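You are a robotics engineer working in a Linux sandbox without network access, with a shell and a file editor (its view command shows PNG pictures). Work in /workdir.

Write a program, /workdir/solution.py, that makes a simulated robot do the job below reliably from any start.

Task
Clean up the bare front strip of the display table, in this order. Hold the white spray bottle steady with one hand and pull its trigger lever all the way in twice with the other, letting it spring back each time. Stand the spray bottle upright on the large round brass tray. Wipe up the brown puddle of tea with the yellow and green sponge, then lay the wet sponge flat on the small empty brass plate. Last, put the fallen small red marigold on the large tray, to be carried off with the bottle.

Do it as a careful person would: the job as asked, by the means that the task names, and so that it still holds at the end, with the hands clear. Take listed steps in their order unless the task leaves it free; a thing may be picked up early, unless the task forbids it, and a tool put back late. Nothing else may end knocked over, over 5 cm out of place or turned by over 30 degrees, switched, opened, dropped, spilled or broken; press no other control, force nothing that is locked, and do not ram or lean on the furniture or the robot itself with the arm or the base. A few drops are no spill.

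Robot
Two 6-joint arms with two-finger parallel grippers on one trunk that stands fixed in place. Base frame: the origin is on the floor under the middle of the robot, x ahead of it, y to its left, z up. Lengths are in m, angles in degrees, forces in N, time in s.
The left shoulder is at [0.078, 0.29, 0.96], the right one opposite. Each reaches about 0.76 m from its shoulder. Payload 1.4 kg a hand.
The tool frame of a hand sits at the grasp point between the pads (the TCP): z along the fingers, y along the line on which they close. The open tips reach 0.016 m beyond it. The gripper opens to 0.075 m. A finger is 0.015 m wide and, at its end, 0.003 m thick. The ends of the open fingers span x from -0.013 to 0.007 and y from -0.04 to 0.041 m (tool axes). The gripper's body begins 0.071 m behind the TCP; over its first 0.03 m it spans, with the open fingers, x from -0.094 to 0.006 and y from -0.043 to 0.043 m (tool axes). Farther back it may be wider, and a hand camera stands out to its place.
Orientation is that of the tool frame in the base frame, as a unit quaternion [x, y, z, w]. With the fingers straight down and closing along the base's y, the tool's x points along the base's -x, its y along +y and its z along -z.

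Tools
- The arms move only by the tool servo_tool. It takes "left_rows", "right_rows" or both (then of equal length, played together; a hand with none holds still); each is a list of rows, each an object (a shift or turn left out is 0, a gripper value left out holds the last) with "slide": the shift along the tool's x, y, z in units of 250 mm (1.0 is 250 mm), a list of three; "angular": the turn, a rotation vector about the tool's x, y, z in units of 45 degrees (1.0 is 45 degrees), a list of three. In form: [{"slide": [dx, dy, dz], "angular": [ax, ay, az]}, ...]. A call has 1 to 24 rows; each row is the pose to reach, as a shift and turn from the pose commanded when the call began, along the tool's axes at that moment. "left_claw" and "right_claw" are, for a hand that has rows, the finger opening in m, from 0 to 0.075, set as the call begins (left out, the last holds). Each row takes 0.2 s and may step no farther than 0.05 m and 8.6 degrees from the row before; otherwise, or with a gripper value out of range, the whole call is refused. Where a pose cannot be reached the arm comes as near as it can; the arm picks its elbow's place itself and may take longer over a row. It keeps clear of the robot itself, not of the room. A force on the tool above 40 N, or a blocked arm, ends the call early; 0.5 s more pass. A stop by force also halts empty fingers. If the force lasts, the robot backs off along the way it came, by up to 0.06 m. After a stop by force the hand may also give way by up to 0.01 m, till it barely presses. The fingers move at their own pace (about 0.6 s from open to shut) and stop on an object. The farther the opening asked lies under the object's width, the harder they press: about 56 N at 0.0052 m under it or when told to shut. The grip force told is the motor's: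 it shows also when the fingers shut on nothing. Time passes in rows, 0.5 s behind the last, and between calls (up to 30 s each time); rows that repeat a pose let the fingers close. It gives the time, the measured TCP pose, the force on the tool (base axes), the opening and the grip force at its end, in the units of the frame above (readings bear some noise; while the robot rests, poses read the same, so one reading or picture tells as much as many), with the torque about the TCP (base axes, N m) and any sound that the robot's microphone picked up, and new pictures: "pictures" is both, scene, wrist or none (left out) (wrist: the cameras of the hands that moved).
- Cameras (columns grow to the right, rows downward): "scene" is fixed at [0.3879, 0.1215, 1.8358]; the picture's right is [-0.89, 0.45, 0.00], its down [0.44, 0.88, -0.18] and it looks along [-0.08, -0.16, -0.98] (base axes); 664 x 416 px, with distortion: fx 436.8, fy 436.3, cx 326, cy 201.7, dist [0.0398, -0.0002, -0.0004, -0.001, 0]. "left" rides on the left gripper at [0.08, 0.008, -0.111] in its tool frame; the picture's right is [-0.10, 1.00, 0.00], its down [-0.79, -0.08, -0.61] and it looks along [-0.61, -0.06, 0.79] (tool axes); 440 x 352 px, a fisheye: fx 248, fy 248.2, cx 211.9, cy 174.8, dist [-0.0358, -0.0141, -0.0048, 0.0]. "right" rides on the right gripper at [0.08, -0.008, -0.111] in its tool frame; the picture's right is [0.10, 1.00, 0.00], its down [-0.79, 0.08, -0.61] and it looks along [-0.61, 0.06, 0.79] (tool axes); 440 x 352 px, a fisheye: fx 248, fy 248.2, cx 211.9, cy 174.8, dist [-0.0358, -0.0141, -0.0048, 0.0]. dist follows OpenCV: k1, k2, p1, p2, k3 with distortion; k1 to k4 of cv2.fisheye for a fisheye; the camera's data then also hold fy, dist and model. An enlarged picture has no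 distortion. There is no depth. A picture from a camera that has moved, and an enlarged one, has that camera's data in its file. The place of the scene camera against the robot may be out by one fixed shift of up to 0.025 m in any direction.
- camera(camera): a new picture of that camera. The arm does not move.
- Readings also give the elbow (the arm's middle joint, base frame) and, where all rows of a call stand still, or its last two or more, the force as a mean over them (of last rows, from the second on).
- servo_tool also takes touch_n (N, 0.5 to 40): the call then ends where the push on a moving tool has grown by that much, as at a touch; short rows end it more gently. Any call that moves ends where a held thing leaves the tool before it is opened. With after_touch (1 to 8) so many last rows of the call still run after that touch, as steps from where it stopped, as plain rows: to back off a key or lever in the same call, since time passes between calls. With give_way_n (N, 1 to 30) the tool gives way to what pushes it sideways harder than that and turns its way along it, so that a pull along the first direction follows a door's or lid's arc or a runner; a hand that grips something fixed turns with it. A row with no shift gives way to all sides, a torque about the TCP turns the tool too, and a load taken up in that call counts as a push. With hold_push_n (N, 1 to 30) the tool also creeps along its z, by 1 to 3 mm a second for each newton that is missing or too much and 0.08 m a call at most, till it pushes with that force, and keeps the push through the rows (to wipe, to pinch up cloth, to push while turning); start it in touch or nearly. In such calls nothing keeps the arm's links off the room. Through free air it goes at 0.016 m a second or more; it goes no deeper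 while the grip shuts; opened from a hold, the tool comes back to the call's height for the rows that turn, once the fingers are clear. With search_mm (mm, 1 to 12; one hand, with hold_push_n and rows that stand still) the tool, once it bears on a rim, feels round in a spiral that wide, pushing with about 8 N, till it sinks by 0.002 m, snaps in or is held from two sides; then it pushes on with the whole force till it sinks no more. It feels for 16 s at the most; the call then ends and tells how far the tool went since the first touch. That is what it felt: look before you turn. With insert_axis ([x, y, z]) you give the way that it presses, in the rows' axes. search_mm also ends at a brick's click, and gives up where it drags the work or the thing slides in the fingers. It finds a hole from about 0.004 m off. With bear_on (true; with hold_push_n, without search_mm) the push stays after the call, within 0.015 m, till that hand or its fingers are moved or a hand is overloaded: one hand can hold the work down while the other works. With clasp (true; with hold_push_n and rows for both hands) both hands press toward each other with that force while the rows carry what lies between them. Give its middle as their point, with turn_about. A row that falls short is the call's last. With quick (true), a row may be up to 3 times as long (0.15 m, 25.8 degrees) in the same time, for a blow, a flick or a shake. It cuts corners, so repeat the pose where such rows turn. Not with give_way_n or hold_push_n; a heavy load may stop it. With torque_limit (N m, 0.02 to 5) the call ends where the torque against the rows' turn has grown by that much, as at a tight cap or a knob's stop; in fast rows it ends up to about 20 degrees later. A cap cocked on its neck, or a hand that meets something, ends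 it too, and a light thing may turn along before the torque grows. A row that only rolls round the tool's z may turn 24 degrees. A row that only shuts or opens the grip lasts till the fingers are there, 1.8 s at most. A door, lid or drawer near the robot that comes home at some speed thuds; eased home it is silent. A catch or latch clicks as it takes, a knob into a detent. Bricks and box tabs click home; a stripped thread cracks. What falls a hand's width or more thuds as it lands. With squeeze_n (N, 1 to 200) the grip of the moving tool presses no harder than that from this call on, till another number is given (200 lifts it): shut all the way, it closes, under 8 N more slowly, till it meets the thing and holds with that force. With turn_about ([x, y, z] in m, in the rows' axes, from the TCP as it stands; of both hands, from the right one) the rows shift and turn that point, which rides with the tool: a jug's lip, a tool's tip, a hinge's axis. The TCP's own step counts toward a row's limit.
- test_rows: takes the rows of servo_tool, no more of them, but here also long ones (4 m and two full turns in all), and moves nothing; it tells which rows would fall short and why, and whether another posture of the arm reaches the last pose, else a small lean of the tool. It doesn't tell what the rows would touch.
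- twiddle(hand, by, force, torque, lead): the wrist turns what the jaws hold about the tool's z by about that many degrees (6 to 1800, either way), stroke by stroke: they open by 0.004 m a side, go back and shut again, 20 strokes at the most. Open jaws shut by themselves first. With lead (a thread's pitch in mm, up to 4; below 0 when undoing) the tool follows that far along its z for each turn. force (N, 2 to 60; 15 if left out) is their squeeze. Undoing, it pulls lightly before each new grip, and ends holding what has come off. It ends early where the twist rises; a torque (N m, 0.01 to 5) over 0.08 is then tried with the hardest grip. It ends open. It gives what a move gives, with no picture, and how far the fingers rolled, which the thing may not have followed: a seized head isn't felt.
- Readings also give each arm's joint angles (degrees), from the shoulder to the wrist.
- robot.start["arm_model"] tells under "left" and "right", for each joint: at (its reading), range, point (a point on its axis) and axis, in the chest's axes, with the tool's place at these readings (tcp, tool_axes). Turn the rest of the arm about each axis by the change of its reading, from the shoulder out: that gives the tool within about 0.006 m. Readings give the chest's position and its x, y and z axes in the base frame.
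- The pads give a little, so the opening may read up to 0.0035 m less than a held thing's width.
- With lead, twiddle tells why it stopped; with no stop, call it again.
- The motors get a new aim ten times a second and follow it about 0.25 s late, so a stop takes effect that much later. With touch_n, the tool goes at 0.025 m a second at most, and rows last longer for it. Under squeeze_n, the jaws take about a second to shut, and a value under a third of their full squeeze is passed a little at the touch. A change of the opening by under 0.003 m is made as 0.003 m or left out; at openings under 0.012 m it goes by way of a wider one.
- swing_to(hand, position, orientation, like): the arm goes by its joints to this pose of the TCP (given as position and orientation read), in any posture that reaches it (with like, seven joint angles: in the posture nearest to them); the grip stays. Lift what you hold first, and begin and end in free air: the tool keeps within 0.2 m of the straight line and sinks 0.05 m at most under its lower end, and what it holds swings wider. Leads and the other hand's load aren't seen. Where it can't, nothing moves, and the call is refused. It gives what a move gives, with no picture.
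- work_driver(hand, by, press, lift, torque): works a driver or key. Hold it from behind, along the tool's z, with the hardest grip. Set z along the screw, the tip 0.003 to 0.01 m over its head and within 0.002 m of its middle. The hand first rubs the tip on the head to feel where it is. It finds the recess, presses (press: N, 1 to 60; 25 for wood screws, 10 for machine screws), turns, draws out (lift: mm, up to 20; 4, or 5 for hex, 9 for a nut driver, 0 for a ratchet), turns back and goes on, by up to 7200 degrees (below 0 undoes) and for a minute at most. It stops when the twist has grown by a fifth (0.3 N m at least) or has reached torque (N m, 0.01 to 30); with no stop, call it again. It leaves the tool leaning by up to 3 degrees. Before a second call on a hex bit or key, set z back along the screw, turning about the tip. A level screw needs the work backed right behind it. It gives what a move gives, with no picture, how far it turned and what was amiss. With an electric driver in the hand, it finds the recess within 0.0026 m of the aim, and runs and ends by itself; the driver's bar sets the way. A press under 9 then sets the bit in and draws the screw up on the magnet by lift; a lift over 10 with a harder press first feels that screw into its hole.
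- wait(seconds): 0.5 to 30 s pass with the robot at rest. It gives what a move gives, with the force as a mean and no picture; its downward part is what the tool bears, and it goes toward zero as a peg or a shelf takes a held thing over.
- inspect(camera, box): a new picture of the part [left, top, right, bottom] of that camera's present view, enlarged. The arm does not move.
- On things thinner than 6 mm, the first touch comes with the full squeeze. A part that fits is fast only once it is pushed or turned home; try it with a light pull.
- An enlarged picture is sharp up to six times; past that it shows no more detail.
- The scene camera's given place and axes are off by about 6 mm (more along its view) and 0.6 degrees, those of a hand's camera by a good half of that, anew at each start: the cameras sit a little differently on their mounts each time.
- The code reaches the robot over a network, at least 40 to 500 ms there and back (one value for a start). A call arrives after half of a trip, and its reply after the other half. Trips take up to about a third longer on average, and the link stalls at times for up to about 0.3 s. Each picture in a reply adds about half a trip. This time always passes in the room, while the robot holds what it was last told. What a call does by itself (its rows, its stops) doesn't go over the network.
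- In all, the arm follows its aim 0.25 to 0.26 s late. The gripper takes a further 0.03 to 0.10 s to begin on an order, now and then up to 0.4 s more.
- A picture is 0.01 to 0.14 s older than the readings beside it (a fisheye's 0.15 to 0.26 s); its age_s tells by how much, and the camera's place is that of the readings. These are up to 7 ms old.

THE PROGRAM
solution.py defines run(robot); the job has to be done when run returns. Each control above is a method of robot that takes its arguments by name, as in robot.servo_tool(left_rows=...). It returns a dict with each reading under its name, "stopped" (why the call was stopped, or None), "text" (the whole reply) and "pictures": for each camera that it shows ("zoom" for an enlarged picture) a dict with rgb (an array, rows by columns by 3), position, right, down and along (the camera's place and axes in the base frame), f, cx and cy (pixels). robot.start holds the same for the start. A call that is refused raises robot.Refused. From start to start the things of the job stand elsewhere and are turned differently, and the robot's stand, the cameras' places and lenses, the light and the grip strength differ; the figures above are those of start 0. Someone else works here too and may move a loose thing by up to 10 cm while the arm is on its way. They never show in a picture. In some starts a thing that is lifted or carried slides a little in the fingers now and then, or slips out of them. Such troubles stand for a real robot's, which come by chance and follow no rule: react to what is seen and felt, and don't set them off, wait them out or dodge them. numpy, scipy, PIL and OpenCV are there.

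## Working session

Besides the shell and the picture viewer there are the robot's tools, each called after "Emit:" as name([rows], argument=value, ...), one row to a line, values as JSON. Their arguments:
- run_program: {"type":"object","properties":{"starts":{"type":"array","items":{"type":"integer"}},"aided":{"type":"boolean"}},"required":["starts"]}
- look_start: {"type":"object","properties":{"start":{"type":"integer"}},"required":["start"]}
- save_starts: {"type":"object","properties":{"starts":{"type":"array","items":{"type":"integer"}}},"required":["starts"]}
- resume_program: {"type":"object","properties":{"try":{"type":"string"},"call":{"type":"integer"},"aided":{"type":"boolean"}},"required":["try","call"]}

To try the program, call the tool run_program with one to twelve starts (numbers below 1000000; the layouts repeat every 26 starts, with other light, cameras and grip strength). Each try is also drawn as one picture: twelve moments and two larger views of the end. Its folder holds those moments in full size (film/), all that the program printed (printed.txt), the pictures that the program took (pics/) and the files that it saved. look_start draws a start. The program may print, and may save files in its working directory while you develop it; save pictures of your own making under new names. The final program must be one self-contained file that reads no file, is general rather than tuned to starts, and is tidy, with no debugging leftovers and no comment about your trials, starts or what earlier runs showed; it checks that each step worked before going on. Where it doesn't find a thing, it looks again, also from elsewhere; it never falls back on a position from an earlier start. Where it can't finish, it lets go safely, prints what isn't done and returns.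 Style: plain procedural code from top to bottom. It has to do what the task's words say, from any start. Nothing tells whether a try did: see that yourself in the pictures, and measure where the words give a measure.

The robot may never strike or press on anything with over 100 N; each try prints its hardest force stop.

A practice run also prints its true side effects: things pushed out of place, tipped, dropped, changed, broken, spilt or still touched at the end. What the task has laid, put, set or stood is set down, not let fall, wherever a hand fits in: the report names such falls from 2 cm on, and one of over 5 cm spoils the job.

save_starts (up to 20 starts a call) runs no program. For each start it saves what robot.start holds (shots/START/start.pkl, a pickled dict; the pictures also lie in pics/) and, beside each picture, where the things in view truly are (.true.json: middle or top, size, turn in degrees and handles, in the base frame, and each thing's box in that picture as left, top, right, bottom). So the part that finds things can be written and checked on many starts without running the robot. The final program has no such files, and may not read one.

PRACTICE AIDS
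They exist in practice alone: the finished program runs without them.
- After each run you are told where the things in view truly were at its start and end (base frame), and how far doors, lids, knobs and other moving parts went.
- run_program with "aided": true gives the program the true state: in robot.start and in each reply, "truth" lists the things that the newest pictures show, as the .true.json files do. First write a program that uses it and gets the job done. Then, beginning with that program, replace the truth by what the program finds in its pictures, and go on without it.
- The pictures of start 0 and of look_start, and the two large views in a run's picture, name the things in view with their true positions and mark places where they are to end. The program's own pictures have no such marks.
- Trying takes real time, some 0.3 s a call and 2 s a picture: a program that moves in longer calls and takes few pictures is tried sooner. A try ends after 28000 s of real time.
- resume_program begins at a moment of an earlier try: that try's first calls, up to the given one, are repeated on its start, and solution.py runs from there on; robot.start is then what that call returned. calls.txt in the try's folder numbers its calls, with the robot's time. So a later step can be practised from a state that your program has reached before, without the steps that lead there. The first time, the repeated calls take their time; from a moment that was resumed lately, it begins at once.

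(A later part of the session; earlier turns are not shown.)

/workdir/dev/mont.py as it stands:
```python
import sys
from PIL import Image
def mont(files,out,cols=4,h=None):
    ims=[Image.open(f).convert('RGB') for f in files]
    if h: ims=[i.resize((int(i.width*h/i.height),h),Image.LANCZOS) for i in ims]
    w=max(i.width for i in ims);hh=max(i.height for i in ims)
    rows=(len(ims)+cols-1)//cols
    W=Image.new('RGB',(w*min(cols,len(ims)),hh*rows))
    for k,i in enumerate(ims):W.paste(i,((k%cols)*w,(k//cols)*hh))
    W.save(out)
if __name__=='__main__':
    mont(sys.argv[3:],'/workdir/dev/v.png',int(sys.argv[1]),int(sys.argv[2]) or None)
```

View /workdir/dev/v.png

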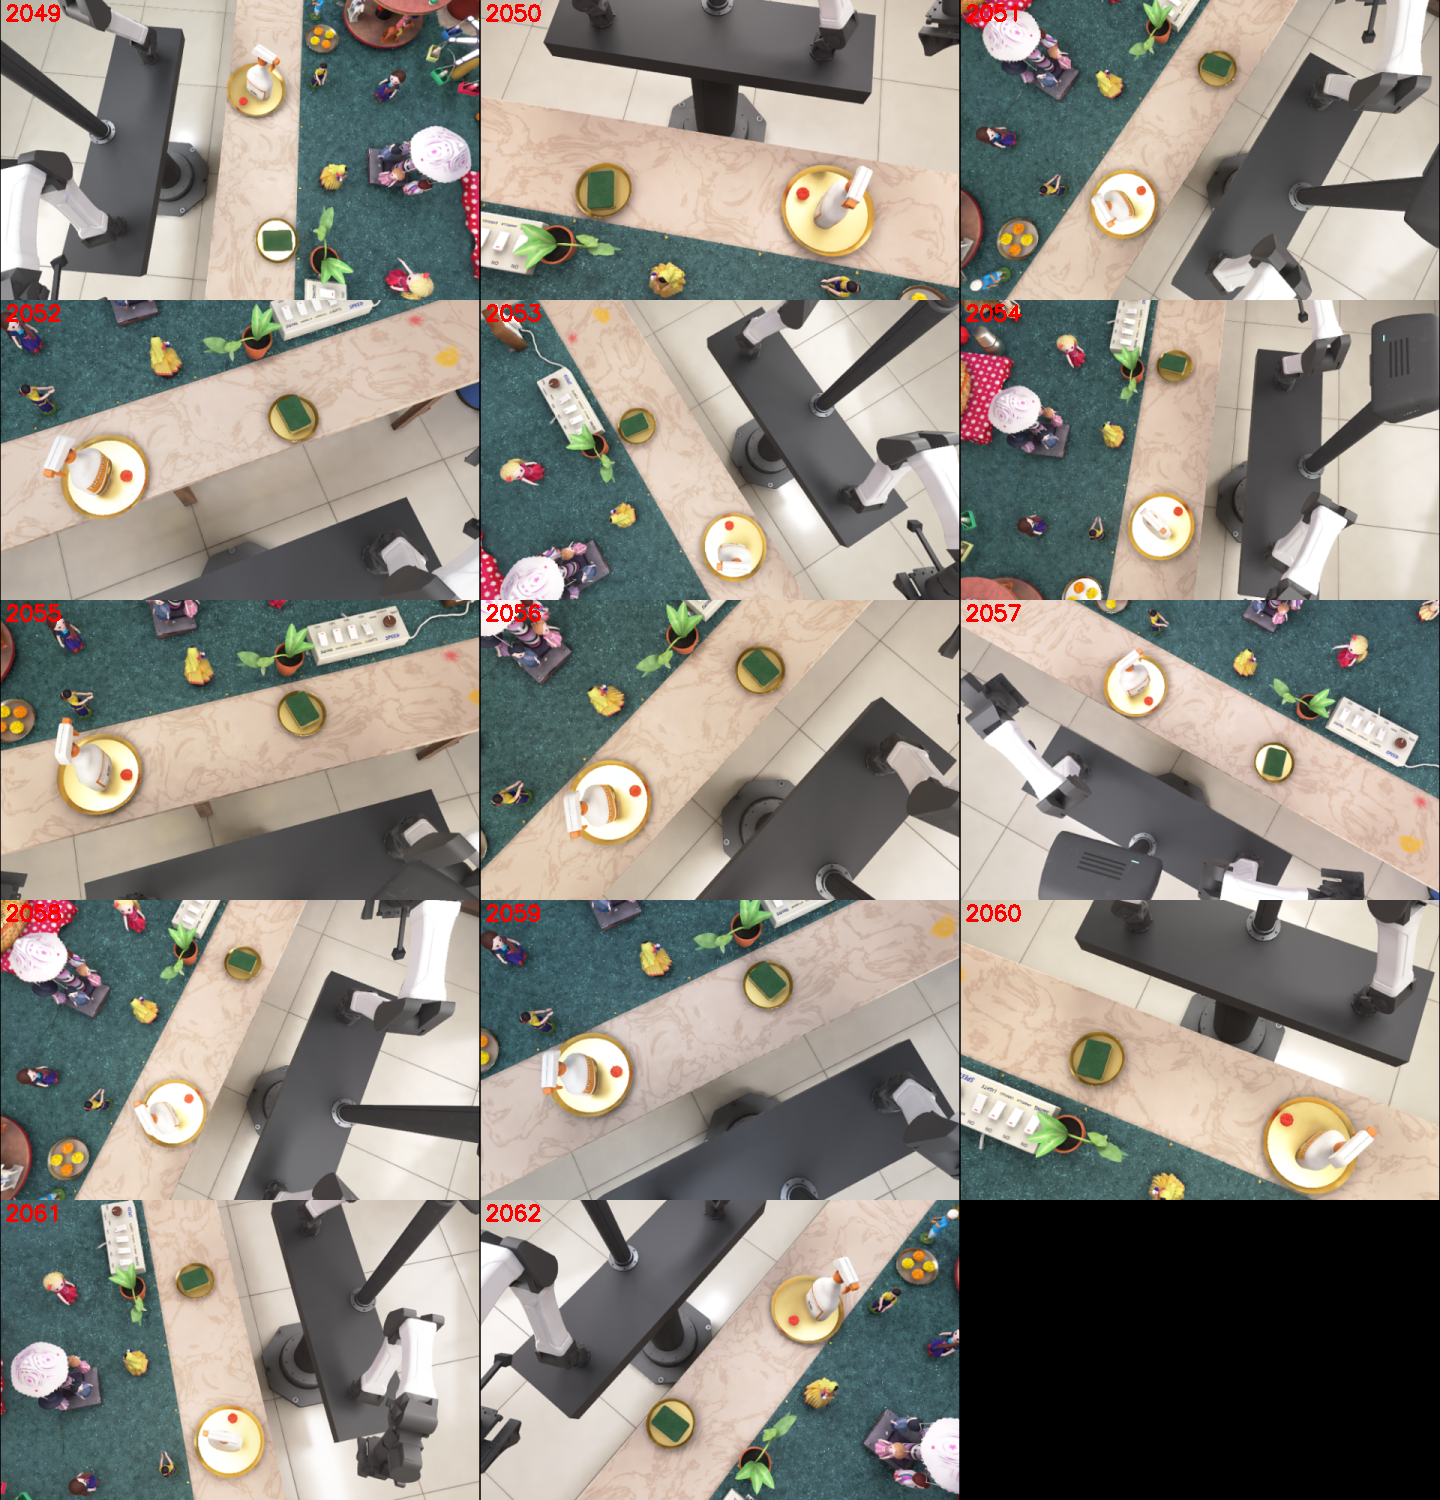

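```bash
cd /workdir; for d in runs/06[789]_start*; do echo -n "${d##*start} "; ls $d/pics | grep png | awk -F'[_.]' '$1>12{printf "%s", substr($2,1,1)} END{print ""}'; done; ls runs/069_start2058/pics | grep png | tr '\n' ' '; python3 dev/mont.py 4 260 runs/068_start2054/pics/{078,089,126,138,149,182}_scene.png runs/068_start2054/pics/{086,141}_right.png
```

```text
2037 ssszssszrzrzsszssszlzlzrzrzrzrzrzsssszsssssrrrszrrssssszsllllssszssszsssssszs
2038 ssszssszrzrzsszssszlzlzrzrzrzrzrzsssszsssssrrrszszrrssssszsllllssszssszsssssszs
2039 ssszssszlzlzrzrzrzrzrzsssszsssssrrrszrrssssszsllllssszssszsssssszs
2040 ssszssszlzlzrzrzrzrzrzsssszsssssrrrszszrrssssszsllllssszssszsssssszs
2041 ssszssszlzlzrzrzrzrzrzsssszsssssrrrszrrssssszsllllssszssszsssssszs
2042 ssszssszrzrzsszssszlzlzrzrzrzrzrzsssszsssssrrrszszrrssssszsllllssszssszsssssszs
2043 ssszssszlzlzrzrzrzrzrzsssszsssssrrrszrrssssszsllllssszssszsssssszs
2044 ssszssszlzlzrzrzrzrzrzsssszsssssrrrszrrssssszsllsssszsllllssszssszsssssszs
2045 ssszssszlzlzrzrzrzrzrzsssszsssssrrrszrrssssszsllllssszssszsssssszs
2046 ssszssszlzlzrzrzrzrzrzssszssszlzlzsssszsssssrrrszrrssssszsllllssszssszsssssszs
2047 ssszssszlzlzrzrzrzrzrzsssszsssssrrrszrrssssszsllllssszssszsssssszs
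2048 ssszssszrzrzsszssszlzlzrzrzrzrzrzsssszsssssrrrszrrssssszsllllssszssszsssssszs
2049 rssszssszlzlzrzrzrzrzrzsssszsssslssrrrszrrssssszsllllssszssszsssssszs
2050 ssszssszlzlzrzrzrzrzrzsssszsssssrrrszrrssssszsllllssszssszsssssszs
2051 ssszssszlzlzrzrzrzrzrzsssszsssssrrrszrrssssszsllllssszsszsszsssssszssz
2052 rssszssszrzrzsszssszlzlzrzrzrzrzrzsssszsssssrrrszrrssssszsllllssszssszsssssszs
2053 ssszssszrzrzsszssszlzlzrzrzrzrzrzsssszsssssrrrszrrssssszsllllssszssszsssssszs
2054 ssszssszlzlzrzrzrzrzrzsssszsssssrssssrrrszszrsssrrrrrssssszsllllssszssszsssssszs
2055 ssszssszlzlzrzrzrzrzrzsssszsssssrrrszrrssssszsllllssszssszsssssszs
2056 ssszssszlzlzrzrzrzrzrzsssszsssssrrrszrrssssszsllsssszsllllssszssszsssssszs
2057 ssszssszlzlzrzrzrzrzrzsssszsssssrrrszrrssssszsllllssszssszsssssszs
2058 rssszssszrzrzsszssszlzlzrzrzrzrzrzsssszsssssrssssrrrszrrssssszsllllssszssszsssssszs
2059 ssszssszlzlzrzrzrzrzrzsssszsssssrrrszszrrssssszsllsssszsllllssszssszsssssszs
2060 ssszssszlzlzrzrzrzrzrzsssszsssssrrrszszrrssssszsllllssszssszsssssszs
2061 ssszssszlzlzrzrzrzrzrzssszssszlzlzsssszsssssrrrszrrssssszsllllssszssszsssssszs
2062 ssszssszlzlzrzrzrzrzrzsssszsssssrrrszrrssssszsllllssszssszsssssszs
000_left.png 000_right.png 000_scene.png 004_left.png 006_left.png 010_right.png 013_right.png 015_scene.png 016_scene.png 017_scene.png 018_zoom.png 019_scene.png 022_scene.png 023_scene.png 024_zoom.png 025_right.png 026_zoom.png 032_right.png 033_zoom.png 048_scene.png 049_scene.png 050_zoom.png 051_scene.png 055_scene.png 056_scene.png 057_zoom.png 058_left.png 059_zoom.png 063_left.png 064_zoom.png 072_right.png 073_zoom.png 076_right.png 077_zoom.png 080_right.png 081_zoom.png 087_right.png 088_zoom.png 092_right.png 093_zoom.png 098_scene.png 100_scene.png 106_scene.png 107_scene.png 108_zoom.png 109_scene.png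 110_scene.png 111_scene.png 112_scene.png 113_scene.png 115_right.png 118_scene.png 120_scene.png 121_scene.png 122_scene.png 124_right.png 129_right.png 133_right.png 153_scene.png 154_zoom.png 156_right.png 158_right.png 168_scene.png 169_scene.png 170_scene.png 171_scene.png 172_scene.png 173_zoom.png 174_scene.png 177_left.png 179_left.png 186_left.png 196_left.png 206_scene.png 207_scene.png 208_scene.png 209_zoom.png 210_scene.png 211_scene.png 212_scene.png 213_zoom.png 214_scene.png 215_scene.png 216_scene.png 217_scene.png 218_scene.png 219_scene.png 220_zoom.png 221_scene.png 
```

View /workdir/dev/v.png

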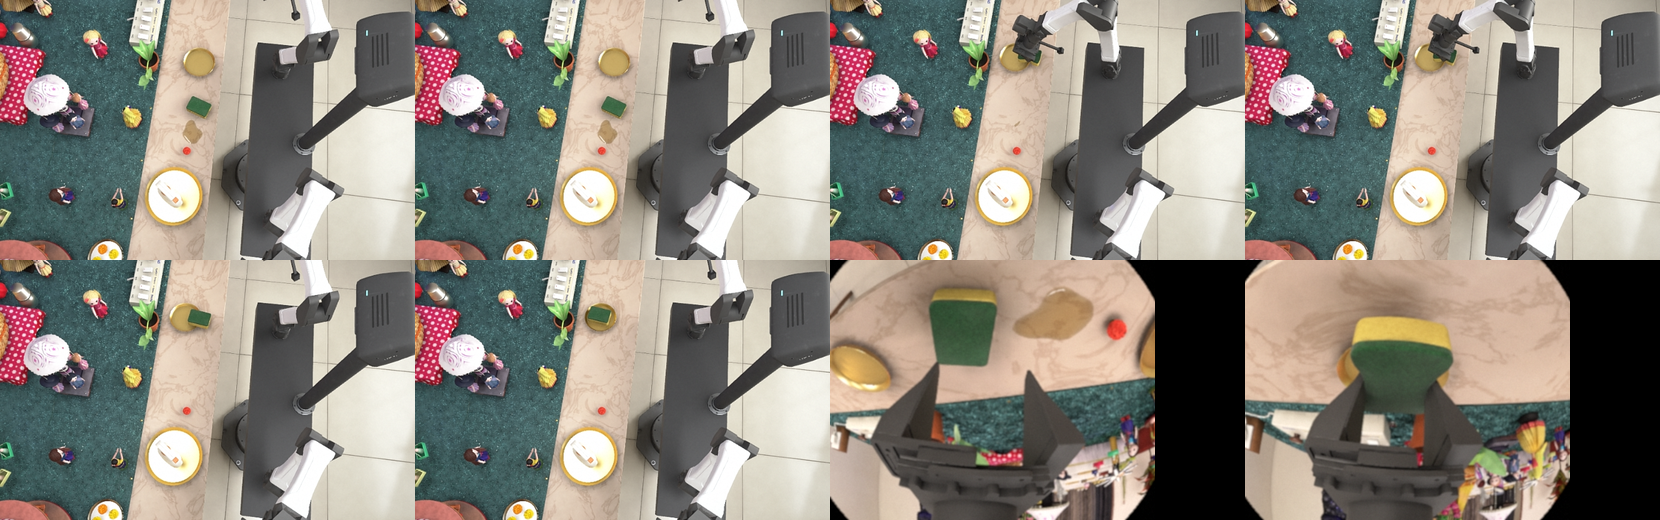

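```bash
cd /workdir; for s in 067_start2046 069_start2061 067_start2044 069_start2056 069_start2059; do echo $s; ls runs/$s/pics | grep png | sed 's/.png//; s/_scene/s/; s/_zoom/z/; s/_left/l/; s/_right/r/' | tr '\n' ' '; echo; done; sed -n 50,75p runs/067_start2046/calls.txt | tr '\n' ';'; echo; sed -n 50,75p runs/069_start2061/calls.txt | tr '\n' ';'
```

```text
067_start2046
000l 000r 000s 004l 006l 010r 012r 014s 015s 016s 017z 018s 022s 023s 024z 025l 026z 032l 033z 041r 042z 045r 046z 048r 049z 058r 059z 062r 063z 069s 076s 077s 078z 079s 083s 084s 085z 086l 087z 093l 094z 099s 101s 107s 108s 109z 110s 111s 112s 113s 114s 116r 121r 125r 145s 146z 148r 151r 161s 162s 163s 164s 165s 166z 167s 170l 174l 179l 188l 198s 199s 200s 201z 202s 203s 204s 205z 206s 207s 208s 209s 210s 211s 212z 213s 
069_start2061
000l 000r 000s 003l 005l 009r 011r 013s 014s 015s 016z 017s 021s 022s 023z 024l 025z 031l 032z 044r 045z 051r 052z 057r 058z 065r 066z 069r 070z 076s 083s 084s 085z 086s 089s 090s 091z 092l 093z 096l 097z 105s 107s 113s 114s 115z 116s 117s 118s 119s 120s 123r 128r 132r 150s 151z 153r 157r 166s 167s 168s 169s 170s 171z 172s 175l 178l 184l 196l 206s 207s 208s 209z 210s 211s 212s 213z 214s 215s 216s 217s 218s 219s 220z 221s 
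067_start2044
000l 000r 000s 003l 005l 009r 011r 013s 014s 015s 016z 017s 020s 021s 022z 023l 024z 030l 031z 039r 040z 044r 045z 049r 050z 058r 059z 063r 064z 069s 072s 079s 080s 081z 082s 083s 084s 085s 086s 090r 093r 100r 119s 120z 122r 125r 134s 135s 136s 137s 138s 139z 140s 143l 148l 150s 152s 153s 154s 155z 156s 159l 163l 167l 178l 187s 188s 189s 190z 191s 192s 193s 194z 195s 196s 197s 198s 199s 200s 201z 202s 
069_start2056
000l 000r 000s 003l 005l 009r 011r 013s 014s 015s 016z 017s 020s 021s 022z 023l 024z 027l 028z 037r 038z 041r 042z 046r 047z 052r 053z 056r 058z 063s 066s 073s 074s 075z 076s 077s 078s 079s 080s 084r 089r 097r 116s 117z 119r 122r 130s 131s 132s 133s 134s 135z 136s 139l 144l 146s 148s 149s 150s 151z 152s 155l 160l 164l 176l 186s 187s 188s 189z 190s 191s 192s 193z 194s 195s 196s 197s 198s 199s 200z 201s 
069_start2059
000l 000r 000s 003l 005l 009r 011r 013s 014s 015s 016z 017s 020s 021s 022z 023l 024z 027l 028z 036r 037z 040r 041z 045r 046z 054r 055z 059r 060z 066s 069s 076s 077s 078z 079s 080s 081s 082s 083s 087r 090r 096r 113s 114z 126s 127z 129r 131r 140s 141s 142s 143s 144s 145z 146s 148l 151l 154s 156s 157s 158s 159z 160s 162l 165l 169l 180l 190s 191s 192s 193z 194s 195s 196s 197z 198s 199s 200s 201s 202s 203s 204z 205s 
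50 59.8 s camera;51 59.9 s inspect;52 62.5 s servo_tool;53 64.5 s servo_tool;54 64.6 s camera;55 64.7 s inspect;56 66.5 s servo_tool;57 68.3 s servo_tool;58 73.3 s servo_tool;59 73.4 s camera;60 76.2 s servo_tool;61 78.3 s servo_tool;62 80.1 s servo_tool;63 85.6 s servo_tool;64 85.6 s camera;65 86.2 s camera;66 86.3 s inspect;67 88.0 s camera;68 93.7 s servo_tool;69 94.5 s servo_tool;70 94.6 s camera;71 95.2 s camera;72 95.3 s inspect;73 96.8 s camera;74 96.9 s inspect;75 98.6 s servo_tool;
50 58.0 s inspect;51 59.5 s servo_tool;52 60.3 s servo_tool;53 62.7 s servo_tool;54 64.7 s servo_tool;55 64.7 s camera;56 64.9 s inspect;57 67.5 s servo_tool;58 69.5 s servo_tool;59 69.6 s camera;60 69.7 s inspect;61 71.6 s servo_tool;62 73.2 s servo_tool;63 78.2 s servo_tool;64 78.3 s camera;65 80.6 s servo_tool;66 82.8 s servo_tool;67 84.6 s servo_tool;68 89.7 s servo_tool;69 89.7 s camera;70 90.3 s camera;71 90.4 s inspect;72 91.9 s camera;73 97.2 s servo_tool;74 97.3 s camera;75 98.0 s camera;
```

```bash
cd /workdir; python3 dev/mont.py 4 260 runs/067_start2046/pics/{069,076}_scene.png runs/069_start2061/pics/{076,083}_scene.png runs/067_start2044/pics/{140_scene,143_left,148_left,150_scene}.png runs/069_start2056/pics/{136_scene,139_left,144_left,146_scene}.png runs/069_start2059/pics/{146_scene,148_left,151_left,154_scene}.png runs/069_start2058/pics/{109,118,153,168}_scene.png
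```

```text
(no output)
```

View /workdir/dev/v.png

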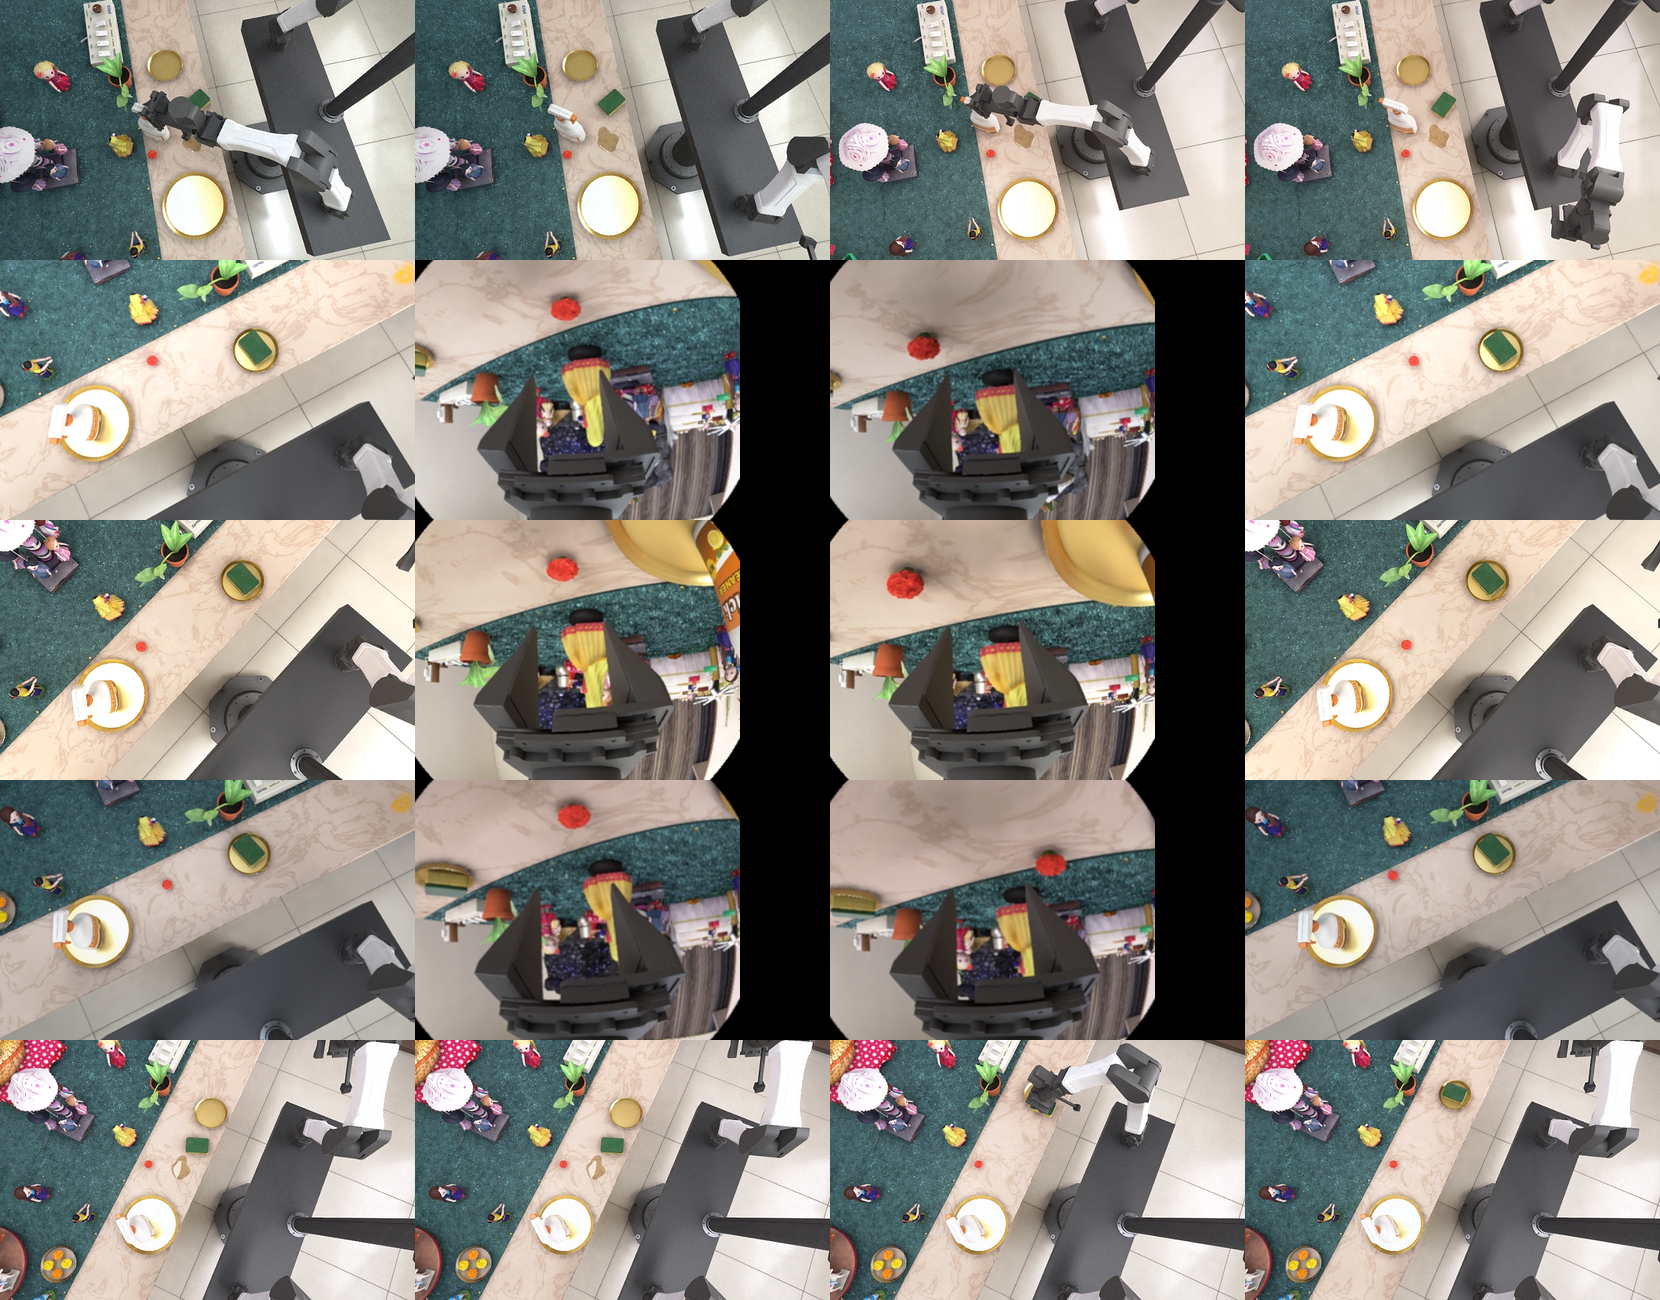

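```bash
cd /workdir; cmp solution.py dev/final_v4.py; cat > solution.py <<'E'
def run(robot):
    print(robot.start["stopped"], robot.start["left_finger_gap"], robot.start["left_position"], robot.start.get("heard"))
E
```

```text
(no output)
```

Emit:
resume_program(try="067_start2046", call=60)

```text
start 2046: the program ran to its end; ended at 76 s after 0 calls; force stops 0; side effects: sponge was laid on the spill, not wiped over it; picture: runs/070_start2046/film.png
truly, at the start (base frame, m): spray bottle middle [0.576, -0.085, 0.885], turned -22.0 degrees; spray bottle trigger middle [0.542, -0.072, 0.975], turned to -0.0 degrees (shut 0.0, open 20.0); large brass tray middle [0.49, 0.208, 0.76], turned 83.0 degrees; sponge middle [0.405, -0.168, 0.766]; empty brass plate middle [0.499, -0.36, 0.758], turned -151.0 degrees; red marigold middle [0.609, 0.0, 0.762], turned -111.0 degrees
truly, at the end (base frame, m): spray bottle middle [0.576, -0.08, 0.885], turned -37.0 degrees; large brass tray middle [0.49, 0.208, 0.76], turned 83.0 degrees; sponge middle [0.405, -0.168, 0.766]; empty brass plate middle [0.499, -0.36, 0.758], turned -151.0 degrees; red marigold middle [0.609, 0.0, 0.762], turned -111.0 degrees; yellow sari doll middle [0.704, -0.049, 0.841], turned 90.0 degrees; umbrella ride canopy middle [0.962, -0.031, 1.041], turned to -0.0 degrees (shut 0.0, open 360.0); rose-frocked doll rider middle [0.906, -0.072, 0.868], turned to -0.0 degrees (shut -70.0, open 70.0); small potted plant middle [0.685, -0.264, 0.825], turned -90.0 degrees
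truly, parts that move: spray bottle trigger turns from 0 (shut) to 20 (open) degrees: -0 at the start, -0 to 20 on the way, -0 at the end; rose-frocked doll rider turns from -70 (shut) to 70 (open) degrees: -0 at the start, -0 to -0 on the way, -0 at the end; blue-frocked doll rider turns from -70 (shut) to 70 (open) degrees: -0 at the start, -0 to -0 on the way, -0 at the end; umbrella ride canopy turns from 0 (shut) to 360 (open) degrees: -0 at the start, -0 to -0 on the way, -0 at the end; swing switch turns from 0 (shut) to 24 (open) degrees: -0 at the start, -0 to -0 on the way, -0 at the end; floral-frocked doll rider turns from -70 (shut) to 70 (open) degrees: -0 at the start, -0 to -0 on the way, -0 at the end; blonde doll's right arm turns from 0 (shut) to 130 (open) degrees: 61.5 at the start, 61.5 to 61.5 on the way, 61.5 at the end; black-hatted doll rider turns from -70 (shut) to 70 (open) degrees: 0 at the start, 0 to 0 on the way, 0 at the end
stopped in row 10 (left hand): the held thing left the tool; the commanded pose is now the measured one 0.0 [0.5802, -0.0623, 1.1565] None
```

Emit:
resume_program(try="069_start2061", call=65)

```text
start 2061: the program ran to its end; ended at 81 s after 0 calls; force stops 0; side effects: sponge was laid on the spill, not wiped over it; picture: runs/071_start2061/film.png
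truly, at the start (base frame, m): spray bottle middle [0.585, -0.014, 0.885], turned -160.0 degrees; spray bottle trigger middle [0.62, -0.002, 0.975], turned to -0.0 degrees (shut 0.0, open 20.0); large brass tray middle [0.489, 0.353, 0.76], turned -178.0 degrees; sponge middle [0.402, -0.05, 0.766]; empty brass plate middle [0.494, -0.235, 0.758], turned -177.0 degrees; red marigold middle [0.591, 0.116, 0.762], turned -50.0 degrees
truly, at the end (base frame, m): spray bottle middle [0.579, 0.002, 0.885], turned 149.0 degrees; large brass tray middle [0.489, 0.353, 0.76], turned -178.0 degrees; sponge middle [0.402, -0.05, 0.766]; empty brass plate middle [0.494, -0.235, 0.758], turned -177.0 degrees; red marigold middle [0.591, 0.116, 0.762], turned -50.0 degrees; yellow sari doll middle [0.742, 0.041, 0.841], turned 90.0 degrees; umbrella ride canopy middle [0.962, 0.069, 1.041], turned to -0.0 degrees (shut 0.0, open 360.0); rose-frocked doll rider middle [0.906, 0.028, 0.868], turned to -0.0 degrees (shut -70.0, open 70.0); small potted plant middle [0.723, -0.173, 0.825], turned -90.0 degrees; blue-frocked doll rider middle [0.906, 0.109, 0.868], turned to -0.0 degrees (shut -70.0, open 70.0)
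truly, parts that move: spray bottle trigger turns from 0 (shut) to 20 (open) degrees: -0 at the start, -0 to 20 on the way, -0 at the end; swing switch turns from 0 (shut) to 24 (open) degrees: -0 at the start, -0 to -0 on the way, -0 at the end; rose-frocked doll rider turns from -70 (shut) to 70 (open) degrees: -0 at the start, -0 to -0 on the way, -0 at the end; blue-frocked doll rider turns from -70 (shut) to 70 (open) degrees: -0 at the start, -0 to -0 on the way, -0 at the end; umbrella ride canopy turns from 0 (shut) to 360 (open) degrees: -0 at the start, -0 to -0 on the way, -0 at the end; floral-frocked doll rider turns from -70 (shut) to 70 (open) degrees: -0 at the start, -0 to -0 on the way, -0 at the end; black-hatted doll rider turns from -70 (shut) to 70 (open) degrees: 0 at the start, 0 to 0 on the way, 0 at the end; blonde doll's right arm turns from 0 (shut) to 130 (open) degrees: 61.5 at the start, 61.5 to 61.5 on the way, 61.5 at the end
stopped in row 7 (left hand): the held thing left the tool; the commanded pose is now the measured one 0.0 [0.613, -0.0226, 1.1425] None
```

```bash
cd /workdir; cp dev/final_v4.py solution.py; cmp solution.py runs/069_start2062/solution.py && cmp solution.py runs/067_start2037/solution.py && echo "identical to the tried file"; python3 -m py_compile solution.py; wc -l solution.py; grep -nE "open\(|pickle|truth|note\(|start[0-9]|TODO" solution.py
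```

```text
identical to the tried file
1402 solution.py
```

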